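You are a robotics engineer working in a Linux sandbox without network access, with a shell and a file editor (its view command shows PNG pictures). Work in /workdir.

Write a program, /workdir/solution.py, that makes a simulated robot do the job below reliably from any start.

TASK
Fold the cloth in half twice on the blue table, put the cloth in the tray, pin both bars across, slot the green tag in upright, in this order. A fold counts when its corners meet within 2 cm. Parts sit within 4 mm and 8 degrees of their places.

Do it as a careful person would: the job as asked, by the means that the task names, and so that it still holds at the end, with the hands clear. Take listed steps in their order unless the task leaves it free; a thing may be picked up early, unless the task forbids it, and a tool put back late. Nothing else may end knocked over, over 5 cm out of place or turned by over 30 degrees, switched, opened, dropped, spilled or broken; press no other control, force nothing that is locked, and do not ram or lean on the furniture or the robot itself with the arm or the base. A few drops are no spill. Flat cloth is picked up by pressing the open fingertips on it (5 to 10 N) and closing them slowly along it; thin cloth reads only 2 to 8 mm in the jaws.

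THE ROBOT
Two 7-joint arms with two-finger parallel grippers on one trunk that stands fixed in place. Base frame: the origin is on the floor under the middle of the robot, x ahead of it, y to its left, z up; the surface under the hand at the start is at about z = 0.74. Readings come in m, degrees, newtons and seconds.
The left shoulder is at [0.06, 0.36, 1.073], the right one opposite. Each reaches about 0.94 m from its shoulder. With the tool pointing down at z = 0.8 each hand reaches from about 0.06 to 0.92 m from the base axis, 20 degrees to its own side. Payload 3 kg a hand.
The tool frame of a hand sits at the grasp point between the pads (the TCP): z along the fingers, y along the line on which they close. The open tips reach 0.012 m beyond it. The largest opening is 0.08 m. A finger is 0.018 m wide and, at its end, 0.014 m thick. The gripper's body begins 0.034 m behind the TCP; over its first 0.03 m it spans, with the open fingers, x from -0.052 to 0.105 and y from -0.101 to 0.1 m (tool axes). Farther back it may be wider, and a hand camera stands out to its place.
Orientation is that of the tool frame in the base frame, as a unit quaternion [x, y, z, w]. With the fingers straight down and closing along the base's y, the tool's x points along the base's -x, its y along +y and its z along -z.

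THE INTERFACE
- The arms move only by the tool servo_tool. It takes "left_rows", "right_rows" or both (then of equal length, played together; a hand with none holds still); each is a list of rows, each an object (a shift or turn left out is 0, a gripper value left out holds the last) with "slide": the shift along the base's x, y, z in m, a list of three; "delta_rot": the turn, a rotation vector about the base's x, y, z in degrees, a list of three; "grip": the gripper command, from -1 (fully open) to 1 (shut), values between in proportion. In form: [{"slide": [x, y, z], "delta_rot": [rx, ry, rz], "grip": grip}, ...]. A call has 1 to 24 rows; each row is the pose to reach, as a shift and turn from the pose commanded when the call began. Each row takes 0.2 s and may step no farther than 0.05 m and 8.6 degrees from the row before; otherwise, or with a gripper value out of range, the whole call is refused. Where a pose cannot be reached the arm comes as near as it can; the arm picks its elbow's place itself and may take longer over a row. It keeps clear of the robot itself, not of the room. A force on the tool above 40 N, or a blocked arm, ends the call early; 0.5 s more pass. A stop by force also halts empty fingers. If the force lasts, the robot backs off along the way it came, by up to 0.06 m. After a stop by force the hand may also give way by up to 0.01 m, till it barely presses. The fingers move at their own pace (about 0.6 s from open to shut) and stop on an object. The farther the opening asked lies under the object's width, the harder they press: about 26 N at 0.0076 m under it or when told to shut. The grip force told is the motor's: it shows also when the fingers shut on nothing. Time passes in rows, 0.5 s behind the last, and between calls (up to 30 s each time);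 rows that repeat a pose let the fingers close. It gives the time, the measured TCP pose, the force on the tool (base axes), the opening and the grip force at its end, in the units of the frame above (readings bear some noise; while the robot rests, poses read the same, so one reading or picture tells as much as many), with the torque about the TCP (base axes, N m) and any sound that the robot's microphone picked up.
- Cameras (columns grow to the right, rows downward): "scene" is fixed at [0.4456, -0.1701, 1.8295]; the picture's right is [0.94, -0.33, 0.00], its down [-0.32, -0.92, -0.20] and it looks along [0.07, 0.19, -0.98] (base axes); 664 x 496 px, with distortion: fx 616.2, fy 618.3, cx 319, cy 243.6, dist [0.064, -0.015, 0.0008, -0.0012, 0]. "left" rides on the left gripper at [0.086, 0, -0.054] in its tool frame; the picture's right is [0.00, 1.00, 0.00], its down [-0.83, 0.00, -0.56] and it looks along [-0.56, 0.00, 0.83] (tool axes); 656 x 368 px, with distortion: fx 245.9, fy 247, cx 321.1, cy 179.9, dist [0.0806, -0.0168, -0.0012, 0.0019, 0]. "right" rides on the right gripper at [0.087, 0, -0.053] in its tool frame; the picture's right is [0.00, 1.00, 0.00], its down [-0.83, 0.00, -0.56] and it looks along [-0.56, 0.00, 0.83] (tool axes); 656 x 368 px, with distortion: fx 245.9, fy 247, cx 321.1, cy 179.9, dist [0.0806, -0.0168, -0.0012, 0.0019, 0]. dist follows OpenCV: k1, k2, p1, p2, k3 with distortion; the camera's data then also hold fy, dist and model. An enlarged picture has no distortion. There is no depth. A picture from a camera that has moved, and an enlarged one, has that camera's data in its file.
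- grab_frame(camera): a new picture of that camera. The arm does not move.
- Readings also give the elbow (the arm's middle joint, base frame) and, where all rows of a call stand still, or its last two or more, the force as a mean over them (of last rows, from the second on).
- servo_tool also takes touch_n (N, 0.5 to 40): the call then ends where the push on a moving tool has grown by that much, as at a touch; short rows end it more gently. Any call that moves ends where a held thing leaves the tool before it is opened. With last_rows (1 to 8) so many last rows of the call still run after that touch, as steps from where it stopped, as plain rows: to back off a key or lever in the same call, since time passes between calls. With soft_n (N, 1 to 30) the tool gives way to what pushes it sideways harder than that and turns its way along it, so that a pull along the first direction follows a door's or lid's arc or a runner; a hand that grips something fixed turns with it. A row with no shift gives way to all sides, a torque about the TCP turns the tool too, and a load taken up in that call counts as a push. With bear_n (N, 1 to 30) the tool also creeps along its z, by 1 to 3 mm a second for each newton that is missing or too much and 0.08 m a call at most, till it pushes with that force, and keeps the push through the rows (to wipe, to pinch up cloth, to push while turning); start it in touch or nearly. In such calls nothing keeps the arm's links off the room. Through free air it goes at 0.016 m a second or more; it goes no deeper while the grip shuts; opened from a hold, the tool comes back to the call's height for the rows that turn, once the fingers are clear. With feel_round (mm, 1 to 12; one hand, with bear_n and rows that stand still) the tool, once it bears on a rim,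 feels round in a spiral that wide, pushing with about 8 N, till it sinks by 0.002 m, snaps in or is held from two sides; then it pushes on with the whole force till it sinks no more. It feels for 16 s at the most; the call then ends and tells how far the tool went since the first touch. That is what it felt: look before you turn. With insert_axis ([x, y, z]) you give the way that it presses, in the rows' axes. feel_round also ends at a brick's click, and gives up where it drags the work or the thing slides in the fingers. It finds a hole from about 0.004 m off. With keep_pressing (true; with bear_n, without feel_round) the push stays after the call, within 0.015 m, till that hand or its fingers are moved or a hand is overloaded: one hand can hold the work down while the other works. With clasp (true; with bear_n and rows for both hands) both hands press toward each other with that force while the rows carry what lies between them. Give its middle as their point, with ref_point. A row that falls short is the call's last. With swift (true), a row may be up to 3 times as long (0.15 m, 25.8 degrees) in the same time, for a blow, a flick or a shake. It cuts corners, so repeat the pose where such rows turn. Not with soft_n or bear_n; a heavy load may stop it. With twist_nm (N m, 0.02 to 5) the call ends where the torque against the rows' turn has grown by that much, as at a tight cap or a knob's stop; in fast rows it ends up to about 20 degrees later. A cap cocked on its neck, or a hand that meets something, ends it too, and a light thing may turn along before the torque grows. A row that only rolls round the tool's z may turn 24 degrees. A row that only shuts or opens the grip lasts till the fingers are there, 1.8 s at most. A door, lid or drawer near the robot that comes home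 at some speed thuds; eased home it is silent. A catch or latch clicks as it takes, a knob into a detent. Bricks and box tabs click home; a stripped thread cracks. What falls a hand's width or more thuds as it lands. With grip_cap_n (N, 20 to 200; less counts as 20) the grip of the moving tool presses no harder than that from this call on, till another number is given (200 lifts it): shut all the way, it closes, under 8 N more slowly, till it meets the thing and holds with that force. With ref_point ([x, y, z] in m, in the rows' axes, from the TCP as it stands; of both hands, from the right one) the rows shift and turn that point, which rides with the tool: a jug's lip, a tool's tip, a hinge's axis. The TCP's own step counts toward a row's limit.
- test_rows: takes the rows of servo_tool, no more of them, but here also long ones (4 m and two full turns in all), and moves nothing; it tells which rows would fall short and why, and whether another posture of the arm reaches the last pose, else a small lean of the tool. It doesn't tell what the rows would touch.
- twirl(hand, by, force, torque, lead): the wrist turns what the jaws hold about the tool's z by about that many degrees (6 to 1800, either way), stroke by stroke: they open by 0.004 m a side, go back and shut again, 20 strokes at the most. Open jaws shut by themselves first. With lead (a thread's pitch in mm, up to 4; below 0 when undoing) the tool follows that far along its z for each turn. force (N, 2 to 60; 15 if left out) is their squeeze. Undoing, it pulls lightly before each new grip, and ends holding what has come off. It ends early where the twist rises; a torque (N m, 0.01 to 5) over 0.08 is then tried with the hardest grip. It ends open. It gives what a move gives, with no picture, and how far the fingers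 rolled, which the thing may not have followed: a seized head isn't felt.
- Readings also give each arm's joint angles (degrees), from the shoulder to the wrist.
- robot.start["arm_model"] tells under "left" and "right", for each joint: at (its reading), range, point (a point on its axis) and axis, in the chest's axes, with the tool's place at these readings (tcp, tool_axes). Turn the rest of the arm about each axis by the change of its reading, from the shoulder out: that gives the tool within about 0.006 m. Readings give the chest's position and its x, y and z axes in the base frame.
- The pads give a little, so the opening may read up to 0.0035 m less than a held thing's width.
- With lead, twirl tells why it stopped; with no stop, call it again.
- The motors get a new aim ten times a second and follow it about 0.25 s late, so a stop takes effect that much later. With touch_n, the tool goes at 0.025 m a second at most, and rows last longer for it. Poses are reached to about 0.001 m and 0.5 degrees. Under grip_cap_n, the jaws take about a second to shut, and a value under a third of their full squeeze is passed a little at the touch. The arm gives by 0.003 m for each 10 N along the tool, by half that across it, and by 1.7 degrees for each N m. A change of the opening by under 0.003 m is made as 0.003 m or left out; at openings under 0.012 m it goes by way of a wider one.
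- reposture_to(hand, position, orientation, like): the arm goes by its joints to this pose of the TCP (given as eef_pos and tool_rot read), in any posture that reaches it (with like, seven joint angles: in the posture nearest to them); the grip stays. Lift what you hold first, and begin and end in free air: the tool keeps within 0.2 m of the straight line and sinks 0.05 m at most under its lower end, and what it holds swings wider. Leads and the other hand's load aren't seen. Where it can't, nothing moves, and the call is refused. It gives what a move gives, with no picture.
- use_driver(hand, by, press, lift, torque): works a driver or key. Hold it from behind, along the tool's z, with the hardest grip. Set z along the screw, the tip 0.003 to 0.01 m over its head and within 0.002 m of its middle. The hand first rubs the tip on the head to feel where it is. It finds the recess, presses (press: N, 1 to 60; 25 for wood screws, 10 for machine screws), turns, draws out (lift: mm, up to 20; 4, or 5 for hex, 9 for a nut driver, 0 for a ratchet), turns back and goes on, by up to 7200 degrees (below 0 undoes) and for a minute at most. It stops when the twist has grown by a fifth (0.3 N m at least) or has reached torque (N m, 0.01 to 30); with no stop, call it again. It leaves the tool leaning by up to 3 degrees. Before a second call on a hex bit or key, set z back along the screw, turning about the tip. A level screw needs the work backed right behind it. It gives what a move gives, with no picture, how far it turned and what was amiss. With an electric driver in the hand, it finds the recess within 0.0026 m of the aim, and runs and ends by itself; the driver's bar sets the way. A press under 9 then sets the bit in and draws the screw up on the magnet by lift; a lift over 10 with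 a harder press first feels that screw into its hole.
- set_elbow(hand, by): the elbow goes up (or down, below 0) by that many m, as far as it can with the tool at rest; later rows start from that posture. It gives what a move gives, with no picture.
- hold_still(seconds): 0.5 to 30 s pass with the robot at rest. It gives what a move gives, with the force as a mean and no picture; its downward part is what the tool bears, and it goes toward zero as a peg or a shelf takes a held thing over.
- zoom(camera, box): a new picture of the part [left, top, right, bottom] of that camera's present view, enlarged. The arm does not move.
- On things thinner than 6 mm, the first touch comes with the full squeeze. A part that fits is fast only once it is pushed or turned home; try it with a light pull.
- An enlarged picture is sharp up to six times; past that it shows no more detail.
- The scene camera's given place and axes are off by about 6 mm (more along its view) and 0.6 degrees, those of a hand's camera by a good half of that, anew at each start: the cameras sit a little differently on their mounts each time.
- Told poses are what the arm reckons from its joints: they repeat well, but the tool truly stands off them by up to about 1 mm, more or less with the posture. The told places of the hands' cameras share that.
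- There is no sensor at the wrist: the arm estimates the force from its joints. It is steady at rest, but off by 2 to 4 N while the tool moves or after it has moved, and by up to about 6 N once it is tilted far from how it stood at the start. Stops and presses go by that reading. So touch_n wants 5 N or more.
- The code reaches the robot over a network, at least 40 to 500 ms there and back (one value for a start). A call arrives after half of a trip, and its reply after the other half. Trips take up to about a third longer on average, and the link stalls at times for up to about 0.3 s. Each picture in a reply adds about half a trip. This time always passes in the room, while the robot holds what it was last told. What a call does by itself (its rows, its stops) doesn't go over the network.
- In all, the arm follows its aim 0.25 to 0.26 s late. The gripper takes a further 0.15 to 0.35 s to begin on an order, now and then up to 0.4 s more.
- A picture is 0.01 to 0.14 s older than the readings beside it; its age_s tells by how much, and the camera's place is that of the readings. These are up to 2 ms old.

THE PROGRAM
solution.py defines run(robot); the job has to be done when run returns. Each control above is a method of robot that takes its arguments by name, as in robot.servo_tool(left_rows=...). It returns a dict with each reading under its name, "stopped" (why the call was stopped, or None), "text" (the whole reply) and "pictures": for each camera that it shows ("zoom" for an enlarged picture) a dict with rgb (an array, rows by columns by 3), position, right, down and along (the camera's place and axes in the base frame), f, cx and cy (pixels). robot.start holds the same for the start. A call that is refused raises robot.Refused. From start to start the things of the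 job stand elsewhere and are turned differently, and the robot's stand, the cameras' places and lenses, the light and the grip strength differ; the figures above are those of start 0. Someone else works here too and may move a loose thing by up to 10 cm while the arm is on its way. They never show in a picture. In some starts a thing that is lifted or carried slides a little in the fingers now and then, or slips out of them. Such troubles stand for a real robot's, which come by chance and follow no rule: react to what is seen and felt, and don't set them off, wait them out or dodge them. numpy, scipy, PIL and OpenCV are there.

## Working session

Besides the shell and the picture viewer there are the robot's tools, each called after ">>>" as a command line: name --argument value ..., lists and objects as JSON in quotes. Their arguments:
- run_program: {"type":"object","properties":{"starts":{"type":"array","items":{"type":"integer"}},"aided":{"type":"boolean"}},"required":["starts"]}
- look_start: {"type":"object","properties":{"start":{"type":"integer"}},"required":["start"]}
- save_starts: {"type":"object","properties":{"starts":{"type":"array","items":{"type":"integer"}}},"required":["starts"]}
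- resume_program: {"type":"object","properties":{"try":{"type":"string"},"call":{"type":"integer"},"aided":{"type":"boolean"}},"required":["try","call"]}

Start 0 reads:
time_s: 0.0
left_eef_pos: [0.6182, 0.2595, 1.0402]
left_tool_rot: [0.0, 1.0, 0.0, 0.0]
left_wrist_force: [0.0, 0.0, 0.0]
left_torque: [0.0, 0.0, 0.0]
left_grip_width: 0.08
left_grip_force: 0.1
left_joint angles: [5.9, 5.1, 4.5, 116.9, -0.5, 58.1, 10.5]
left_elbow: [0.1678, 0.3418, 1.381]
right_eef_pos: [0.4975, -0.2994, 1.0031]
right_tool_rot: [-0.003, 1.0, 0.001, -0.002]
right_wrist_force: [0.0, 0.0, 0.0]
right_torque: [0.0, 0.0, 0.0]
right_grip_width: 0.08
right_grip_force: 0.0
right_joint angles: [3.3, -12.9, 4.5, 143.7, 1.4, 49.4, 6.4]
right_elbow: [0.0689, -0.3529, 1.399]
chest position: [-0.0001, -0.0, 1.0728]
chest axes: [[1.0, 0.0004, 0.0], [-0.0004, 1.0, 0.0], [0.0, 0.0, 1.0]]
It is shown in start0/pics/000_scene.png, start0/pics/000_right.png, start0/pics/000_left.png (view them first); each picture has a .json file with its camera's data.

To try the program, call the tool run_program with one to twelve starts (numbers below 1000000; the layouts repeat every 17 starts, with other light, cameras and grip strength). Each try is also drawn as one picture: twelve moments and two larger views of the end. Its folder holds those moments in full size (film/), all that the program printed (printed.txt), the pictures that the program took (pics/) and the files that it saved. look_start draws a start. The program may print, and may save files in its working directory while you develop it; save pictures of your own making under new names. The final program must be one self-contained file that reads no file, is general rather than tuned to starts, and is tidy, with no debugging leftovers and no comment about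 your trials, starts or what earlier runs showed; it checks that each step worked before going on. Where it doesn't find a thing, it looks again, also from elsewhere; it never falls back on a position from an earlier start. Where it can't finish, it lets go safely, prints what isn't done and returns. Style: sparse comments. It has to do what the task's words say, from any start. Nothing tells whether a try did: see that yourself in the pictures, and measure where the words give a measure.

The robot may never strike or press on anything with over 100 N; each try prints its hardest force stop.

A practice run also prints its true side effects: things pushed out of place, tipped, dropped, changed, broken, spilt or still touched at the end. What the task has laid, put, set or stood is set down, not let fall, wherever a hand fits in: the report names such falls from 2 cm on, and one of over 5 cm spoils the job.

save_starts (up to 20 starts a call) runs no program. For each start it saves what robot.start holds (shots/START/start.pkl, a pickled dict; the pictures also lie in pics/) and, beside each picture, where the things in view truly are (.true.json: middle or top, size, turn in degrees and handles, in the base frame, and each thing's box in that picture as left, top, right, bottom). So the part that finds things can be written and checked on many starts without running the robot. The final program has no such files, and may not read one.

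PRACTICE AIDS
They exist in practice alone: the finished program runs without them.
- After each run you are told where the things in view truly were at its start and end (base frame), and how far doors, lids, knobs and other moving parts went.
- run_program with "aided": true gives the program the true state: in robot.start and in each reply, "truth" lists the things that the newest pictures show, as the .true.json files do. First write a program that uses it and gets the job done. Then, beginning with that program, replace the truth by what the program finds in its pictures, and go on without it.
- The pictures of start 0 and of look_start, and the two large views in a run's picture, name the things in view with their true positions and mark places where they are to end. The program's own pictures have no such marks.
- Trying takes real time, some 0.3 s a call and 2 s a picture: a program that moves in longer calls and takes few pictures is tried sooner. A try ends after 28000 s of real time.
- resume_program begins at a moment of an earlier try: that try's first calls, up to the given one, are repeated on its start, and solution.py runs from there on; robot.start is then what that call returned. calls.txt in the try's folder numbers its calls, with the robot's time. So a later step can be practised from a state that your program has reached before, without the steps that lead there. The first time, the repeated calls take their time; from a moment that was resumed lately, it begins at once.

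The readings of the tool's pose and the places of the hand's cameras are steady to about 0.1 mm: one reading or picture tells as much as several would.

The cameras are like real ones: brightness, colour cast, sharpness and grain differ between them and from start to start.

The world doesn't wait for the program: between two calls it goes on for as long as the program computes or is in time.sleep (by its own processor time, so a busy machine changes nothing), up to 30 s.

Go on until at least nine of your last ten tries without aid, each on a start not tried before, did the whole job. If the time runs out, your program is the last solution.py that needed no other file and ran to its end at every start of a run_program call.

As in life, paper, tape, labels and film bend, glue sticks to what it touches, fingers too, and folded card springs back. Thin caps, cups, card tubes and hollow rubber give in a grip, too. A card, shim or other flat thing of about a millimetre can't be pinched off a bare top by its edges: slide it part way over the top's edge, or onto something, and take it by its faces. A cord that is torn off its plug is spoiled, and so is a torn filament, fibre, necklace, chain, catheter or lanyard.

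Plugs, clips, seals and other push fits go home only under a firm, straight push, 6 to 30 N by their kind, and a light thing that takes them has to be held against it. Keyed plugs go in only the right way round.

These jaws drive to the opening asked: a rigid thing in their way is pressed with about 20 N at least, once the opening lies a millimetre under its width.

```bash
cd /workdir; ls -laR . | head -50; cat start0/pics/*.json; nproc; free -g; python3 -c "import cv2,scipy,numpy;print(cv2.__version__,scipy.__version__,numpy.__version__)"; pip list 2>/dev/null
```

```text
.:
total 16
drwxr-xr-x  4 agent agent 4096 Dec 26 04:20 .
drwxr-xr-x 22 root  root  4096 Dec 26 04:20 ..
drwxr-xr-x  2 agent agent 4096 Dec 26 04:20 pics
drwxr-xr-x  3 agent agent 4096 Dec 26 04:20 start0

./pics:
total 8
drwxr-xr-x 2 agent agent 4096 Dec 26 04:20 .
drwxr-xr-x 4 agent agent 4096 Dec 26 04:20 ..

./start0:
total 12
drwxr-xr-x 3 agent agent 4096 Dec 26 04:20 .
drwxr-xr-x 4 agent agent 4096 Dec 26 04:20 ..
drwxr-xr-x 2 agent agent 4096 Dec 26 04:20 pics

./start0/pics:
total 1120
drwxr-xr-x 2 agent agent   4096 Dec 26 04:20 .
drwxr-xr-x 3 agent agent   4096 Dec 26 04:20 ..
-rw-r--r-- 1 agent agent    275 Jan  1  1970 000_left.json
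-rw-r--r-- 1 agent agent 354404 Jan  1  1970 000_left.png
-rw-r--r-- 1 agent agent    274 Jan  1  1970 000_right.json
-rw-r--r-- 1 agent agent 315349 Jan  1  1970 000_right.png
-rw-r--r-- 1 agent agent    275 Jan  1  1970 000_scene.json
-rw-r--r-- 1 agent agent 452977 Jan  1  1970 000_scene.png
{"position": [0.5325, 0.2597, 1.0938], "right": [0.0003, 1.0, 0.0002], "down": [0.8267, -0.0004, 0.5626], "along": [0.5626, -0.0001, -0.8267], "f": 245.9, "cx": 321.1, "cy": 179.9, "fy": 247.0, "dist": [0.0806, -0.0168, -0.0012, 0.0019, 0], "model": "radial", "age_s": 0.104}{"position": [0.4104, -0.2993, 1.0572], "right": [-0.0059, 1.0, 0.0015], "down": [0.8288, 0.004, 0.5595], "along": [0.5595, 0.0046, -0.8288], "f": 245.9, "cx": 321.1, "cy": 179.9, "fy": 247.0, "dist": [0.0806, -0.0168, -0.0012, 0.0019, 0], "model": "radial", "age_s": 0.098}{"position": [0.4456, -0.1701, 1.8295], "right": [0.9449, -0.3273, 0.0], "down": [-0.3203, -0.9249, -0.2047], "along": [0.067, 0.1934, -0.9788], "f": 616.2, "cx": 319.0, "cy": 243.6, "fy": 618.3, "dist": [0.064, -0.015, 0.0008, -0.0012, 0], "model": "radial", "age_s": 0.127}2
               total        used        free      shared  buff/cache   available
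Mem:               3           0           3           0           0           3
Swap:              0           0           0
4.12.0 1.16.1 2.3.5
```

View /workdir/start0/pics/000_scene.png

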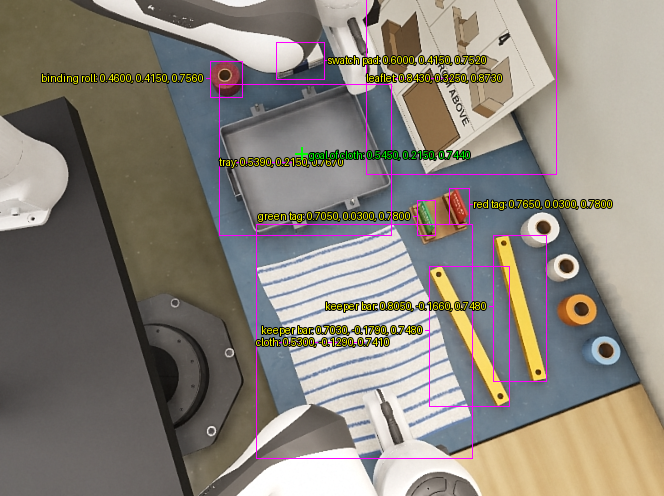

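View /workdir/start0/pics/000_right.png

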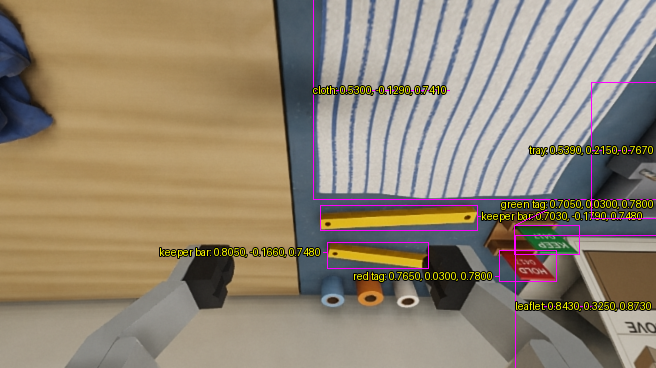

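View /workdir/start0/pics/000_left.png

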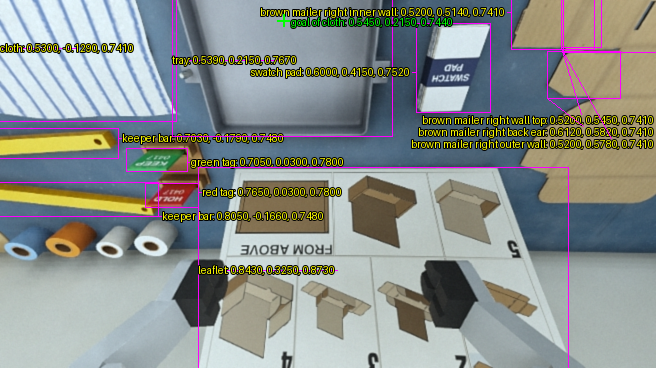

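>>> save_starts --starts '[0,1,2,3,4,5,6,7,8,9,10,11,12,13,14,15,16]'

```text
shots/0: start.pkl, pics/000_scene.true.json, pics/000_right.true.json, pics/000_left.true.json
shots/1: start.pkl, pics/000_scene.true.json, pics/000_right.true.json, pics/000_left.true.json
shots/2: start.pkl, pics/000_scene.true.json, pics/000_right.true.json, pics/000_left.true.json
shots/3: start.pkl, pics/000_scene.true.json, pics/000_right.true.json, pics/000_left.true.json
shots/4: start.pkl, pics/000_scene.true.json, pics/000_right.true.json, pics/000_left.true.json
shots/5: start.pkl, pics/000_scene.true.json, pics/000_right.true.json, pics/000_left.true.json
shots/6: start.pkl, pics/000_scene.true.json, pics/000_right.true.json, pics/000_left.true.json
shots/7: start.pkl, pics/000_scene.true.json, pics/000_right.true.json, pics/000_left.true.json
shots/8: start.pkl, pics/000_scene.true.json, pics/000_right.true.json, pics/000_left.true.json
shots/9: start.pkl, pics/000_scene.true.json, pics/000_right.true.json, pics/000_left.true.json
shots/10: start.pkl, pics/000_scene.true.json, pics/000_right.true.json, pics/000_left.true.json
shots/11: start.pkl, pics/000_scene.true.json, pics/000_right.true.json, pics/000_left.true.json
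shots/12: start.pkl, pics/000_scene.true.json, pics/000_right.true.json, pics/000_left.true.json
shots/13: start.pkl, pics/000_scene.true.json, pics/000_right.true.json, pics/000_left.true.json
shots/14: start.pkl, pics/000_scene.true.json, pics/000_right.true.json, pics/000_left.true.json
shots/15: start.pkl, pics/000_scene.true.json, pics/000_right.true.json, pics/000_left.true.json
shots/16: start.pkl, pics/000_scene.true.json, pics/000_right.true.json, pics/000_left.true.json
```

```bash
cd /workdir; ls -R shots/0; cat shots/0/pics/000_scene.true.json; echo; python3 -c "
import pickle
s=pickle.load(open('shots/0/start.pkl','rb'))
for k,v in s.items():
    if k=='pictures':
        for c,p in v.items(): print(c,{a:(b if a!='rgb' else b.shape) for a,b in p.items()})
    else: print(k,repr(v))
"
```

```text
shots/0:
pics
start.pkl

shots/0/pics:
000_left.json
000_left.png
000_left.true.json
000_right.json
000_right.png
000_right.true.json
000_scene.json
000_scene.png
000_scene.true.json
{"time_s": 0.0, "things": [{"name": "cloth", "centre": [0.53, -0.129, 0.741], "corners": [[0.395, 0.058, 0.741], [0.396, -0.302, 0.742], [0.656, -0.311, 0.741], [0.655, 0.049, 0.741]], "top_z": 0.743, "own_corners": [[0.395, 0.058, 0.741], [0.396, -0.302, 0.742], [0.656, -0.311, 0.741], [0.655, 0.049, 0.741]], "lies_open": 1.0, "box": [256, 224, 472, 458]}, {"name": "blue table", "top": [0.649, 0.315, 0.74], "size": [1.31, 0.578], "yaw": -90.0}, {"name": "tray", "top": [0.545, 0.215, 0.744], "size": [0.204, 0.254], "yaw": -90.0}, {"name": "keeper bar", "centre": [0.703, -0.179, 0.748], "size": [0.25, 0.022, 0.016], "yaw": -86.0, "tilt": 0, "foot_top_z": [0.74, 0.756], "box": [429, 266, 509, 406]}, {"name": "keeper bar", "centre": [0.805, -0.166, 0.748], "size": [0.25, 0.022, 0.016], "yaw":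 -99.0, "tilt": 0, "foot_top_z": [0.74, 0.756], "box": [493, 235, 546, 381]}, {"name": "green tag", "centre": [0.705, 0.03, 0.78], "size": [0.05, 0.004, 0.07], "yaw": -90.0, "tilt": 0, "foot_top_z": [0.745, 0.815], "box": [417, 200, 435, 235]}, {"name": "tray", "centre": [0.539, 0.215, 0.767], "size": [0.244, 0.272, 0.055], "yaw": -90.0, "tilt": 0, "foot_top_z": [0.74, 0.795], "box": [219, 84, 391, 235]}, {"name": "leaflet", "centre": [0.843, 0.325, 0.873], "size": [0.42, 0.193, 0.265], "yaw": -90.0, "tilt": 0, "foot_top_z": [0.74, 1.005], "box": [366, -19, 556, 174]}, {"name": "swatch pad", "centre": [0.6, 0.415, 0.752], "size": [0.093, 0.053, 0.025], "yaw": -180.0, "tilt": 0, "foot_top_z": [0.74, 0.765], "box": [276, 42, 324, 79]}, {"name": "binding roll", "centre": [0.46, 0.415, 0.756], "size": [0.054, 0.054, 0.032], "yaw": 90.0, "tilt": 0, "foot_top_z": [0.74, 0.772], "box": [210, 61, 242, 97]}, {"name": "red tag", "centre": [0.765, 0.03, 0.78], "size": [0.05, 0.004, 0.07], "yaw": -90.0, "tilt": 0, "foot_top_z": [0.745, 0.815], "box": [449, 188, 469, 224]}, {"name": "brown mailer right inner wall", "centre": [0.52, 0.514, 0.741], "handles": [[0.52, 0.493, 0.741]], "moves": "turns", "axis": [-1.0, 0.0, 0.0], "pivot": [0.52, 0.542, 0.741], "now": 0.0, "shut_open": [90.0, 0.0]}, {"name": "brown mailer right wall top", "centre": [0.52, 0.545, 0.741], "moves": "turns", "axis": [-1.0, 0.0, 0.0], "pivot": [0.52, 0.549, 0.741], "now": 0.0, "shut_open": [90.0, 0.0]}, {"name": "brown mailer right back ear", "centre": [0.612, 0.582, 0.741], "handles": [[0.608, 0.558, 0.741]], "moves": "turns", "axis": [-1.0, 0.0, 0.0], "pivot": [0.614, 0.61, 0.741], "now": 0.0, "shut_open": [90.0, 0.0]}, {"name": "brown mailer right outer wall", "centre": [0.52, 0.578, 0.741], "moves": "turns",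 "axis": [-1.0, 0.0, 0.0], "pivot": [0.52, 0.607, 0.741], "now": 0.0, "shut_open": [90.0, 0.0]}]}
stopped None
text 'time_s: 0.0\nleft_eef_pos: [0.6182, 0.2595, 1.0402]\nleft_tool_rot: [0.0, 1.0, 0.0, 0.0]\nleft_wrist_force: [0.0, 0.0, 0.0]\nleft_torque: [0.0, 0.0, 0.0]\nleft_grip_width: 0.08\nleft_grip_force: 0.1\nleft_joint angles: [5.9, 5.1, 4.5, 116.9, -0.5, 58.1, 10.5]\nleft_elbow: [0.1678, 0.3418, 1.381]\nright_eef_pos: [0.4975, -0.2994, 1.0031]\nright_tool_rot: [-0.003, 1.0, 0.001, -0.002]\nright_wrist_force: [0.0, 0.0, 0.0]\nright_torque: [0.0, 0.0, 0.0]\nright_grip_width: 0.08\nright_grip_force: 0.0\nright_joint angles: [3.3, -12.9, 4.5, 143.7, 1.4, 49.4, 6.4]\nright_elbow: [0.0689, -0.3529, 1.399]\nchest position: [-0.0001, -0.0, 1.0728]\nchest axes: [[1.0, 0.0004, 0.0], [-0.0004, 1.0, 0.0], [0.0, 0.0, 1.0]]'
time_s 0.0
left_eef_pos [0.6182, 0.2595, 1.0402]
left_tool_rot [0.0, 1.0, 0.0, 0.0]
left_wrist_force [0.0, 0.0, 0.0]
left_torque [0.0, 0.0, 0.0]
left_grip_width 0.08
left_grip_force 0.1
left_joint angles [5.9, 5.1, 4.5, 116.9, -0.5, 58.1, 10.5]
left_elbow [0.1678, 0.3418, 1.381]
right_eef_pos [0.4975, -0.2994, 1.0031]
right_tool_rot [-0.003, 1.0, 0.001, -0.002]
right_wrist_force [0.0, 0.0, 0.0]
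right_torque [0.0, 0.0, 0.0]
right_grip_width 0.08
right_grip_force 0.0
right_joint angles [3.3, -12.9, 4.5, 143.7, 1.4, 49.4, 6.4]
right_elbow [0.0689, -0.3529, 1.399]
chest position [-0.0001, -0.0, 1.0728]
chest axes [[1.0, 0.0004, 0.0], [-0.0004, 1.0, 0.0], [0.0, 0.0, 1.0]]
scene {'position': array([ 0.4456, -0.1701,  1.8295]), 'right': array([ 0.9449, -0.3273,  0.    ]), 'down': array([-0.3203, -0.9249, -0.2047]), 'along': array([ 0.067 ,  0.1934, -0.9788]), 'f': 616.2, 'cx': 319.0, 'cy': 243.6, 'fy': 618.3, 'dist': array([ 0.064 , -0.015 ,  0.0008, -0.0012,  0.    ]), 'model': 'radial', 'age_s': 0.127, 'rgb': (496, 664, 3)}
right {'position': array([ 0.4104, -0.2993,  1.0572]), 'right': array([-0.0059,  1.    ,  0.0015]), 'down': array([0.8288, 0.004 , 0.5595]), 'along': array([ 0.5595,  0.0046, -0.8288]), 'f': 245.9, 'cx': 321.1, 'cy': 179.9, 'fy': 247.0, 'dist': array([ 0.0806, -0.0168, -0.0012,  0.0019,  0.    ]), 'model': 'radial', 'age_s': 0.098, 'rgb': (368, 656, 3)}
left {'position': array([0.5325, 0.2597, 1.0938]), 'right': array([3.e-04, 1.e+00, 2.e-04]), 'down': array([ 8.267e-01, -4.000e-04,  5.626e-01]), 'along': array([ 5.626e-01, -1.000e-04, -8.267e-01]), 'f': 245.9, 'cx': 321.1, 'cy': 179.9, 'fy': 247.0, 'dist': array([ 0.0806, -0.0168, -0.0012,  0.0019,  0.    ]), 'model': 'radial', 'age_s': 0.104, 'rgb': (368, 656, 3)}
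arm_model {'left': {'at': [5.87, 5.07, 4.47, 116.88, -0.46, 58.11, 10.53], 'range': [[-164.0, 164.0], [-99.0, 99.0], [-164.0, 164.0], [6.0, 174.0], [-164.0, 164.0], [-33.0, 179.0], [-209.0, 119.0]], 'point': [[0.06, 0.36, 0.0], [0.06, 0.36, 0.0], [0.0878, 0.3571, 0.3148], [0.1686, 0.3424, 0.3075], [0.532, 0.2753, 0.1744], [0.532, 0.2753, 0.1744], [0.6184, 0.2592, 0.0673]], 'axis': [[0.0, 0.0, -1.0], [0.1022, 0.9948, 0.0], [-0.0878, 0.009, -0.9961], [0.179, 0.9838, -0.0069], [-0.8343, 0.1555, 0.5289], [0.1833, 0.9831, 0.0], [0.0008, -0.0001, 1.0]], 'slides': [False, False, False, False, False, False, False], 'tcp': [0.6183, 0.2592, -0.0327], 'tool_axes': [[-1.0, 0.0005, 0.0008], [0.0005, 1.0, 0.0001], [-0.0008, 0.0001, -1.0]]}, 'right': {'at': [3.35, -12.89, 4.47, 143.73, 1.44, 49.38, 6.43], 'range': [[-164.0, 164.0], [-99.0, 99.0], [-164.0, 164.0], [6.0, 174.0], [-164.0, 164.0], [-33.0, 179.0], [-209.0, 119.0]], 'point': [[0.06, -0.36, 0.0], [0.06, -0.36, 0.0], [-0.0104, -0.3641, 0.308], [0.0693, -0.353, 0.3264], [0.411, -0.3101, 0.1375], [0.411, -0.3101, 0.1375], [0.4978, -0.2996, 0.0301]], 'axis': [[0.0, 0.0, 1.0], [-0.0584, 0.9983, 0.0], [-0.2227, -0.013, 0.9748], [-0.1341, 0.9908, -0.0174], [0.7507, 0.0901, -0.6544], [-0.1178, 0.993, 0.0016], [-0.0046, 0.0011, -1.0]], 'slides': [False, False, False, False, False, False, False], 'tcp': [0.4974, -0.2995, -0.0699], 'tool_axes': [[-1.0, -0.0059, 0.0046], [-0.0059, 1.0, 0.0011], [-0.0046, 0.0011, -1.0]]}}
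```

```bash
cd /workdir; mkdir -p view; python3 -c "
import cv2,numpy as np
ims=[cv2.imread(f'shots/{i}/pics/000_scene.png') for i in range(17)]
print([i.shape for i in ims])
for k in range(3):
    sub=ims[k*6:k*6+6]
    sub=[cv2.resize(s,(664,496)) for s in sub]
    while len(sub)<6: sub.append(np.zeros_like(sub[0]))
    cv2.imwrite(f'view/m{k}.png',np.vstack([np.hstack(sub[:3]),np.hstack(sub[3:])]))
"
```

```text
[(496, 664, 3), (496, 664, 3), (496, 664, 3), (496, 664, 3), (496, 664, 3), (496, 664, 3), (496, 664, 3), (496, 664, 3), (496, 664, 3), (496, 664, 3), (496, 664, 3), (496, 664, 3), (496, 664, 3), (496, 664, 3), (496, 664, 3), (496, 664, 3), (496, 664, 3)]
```

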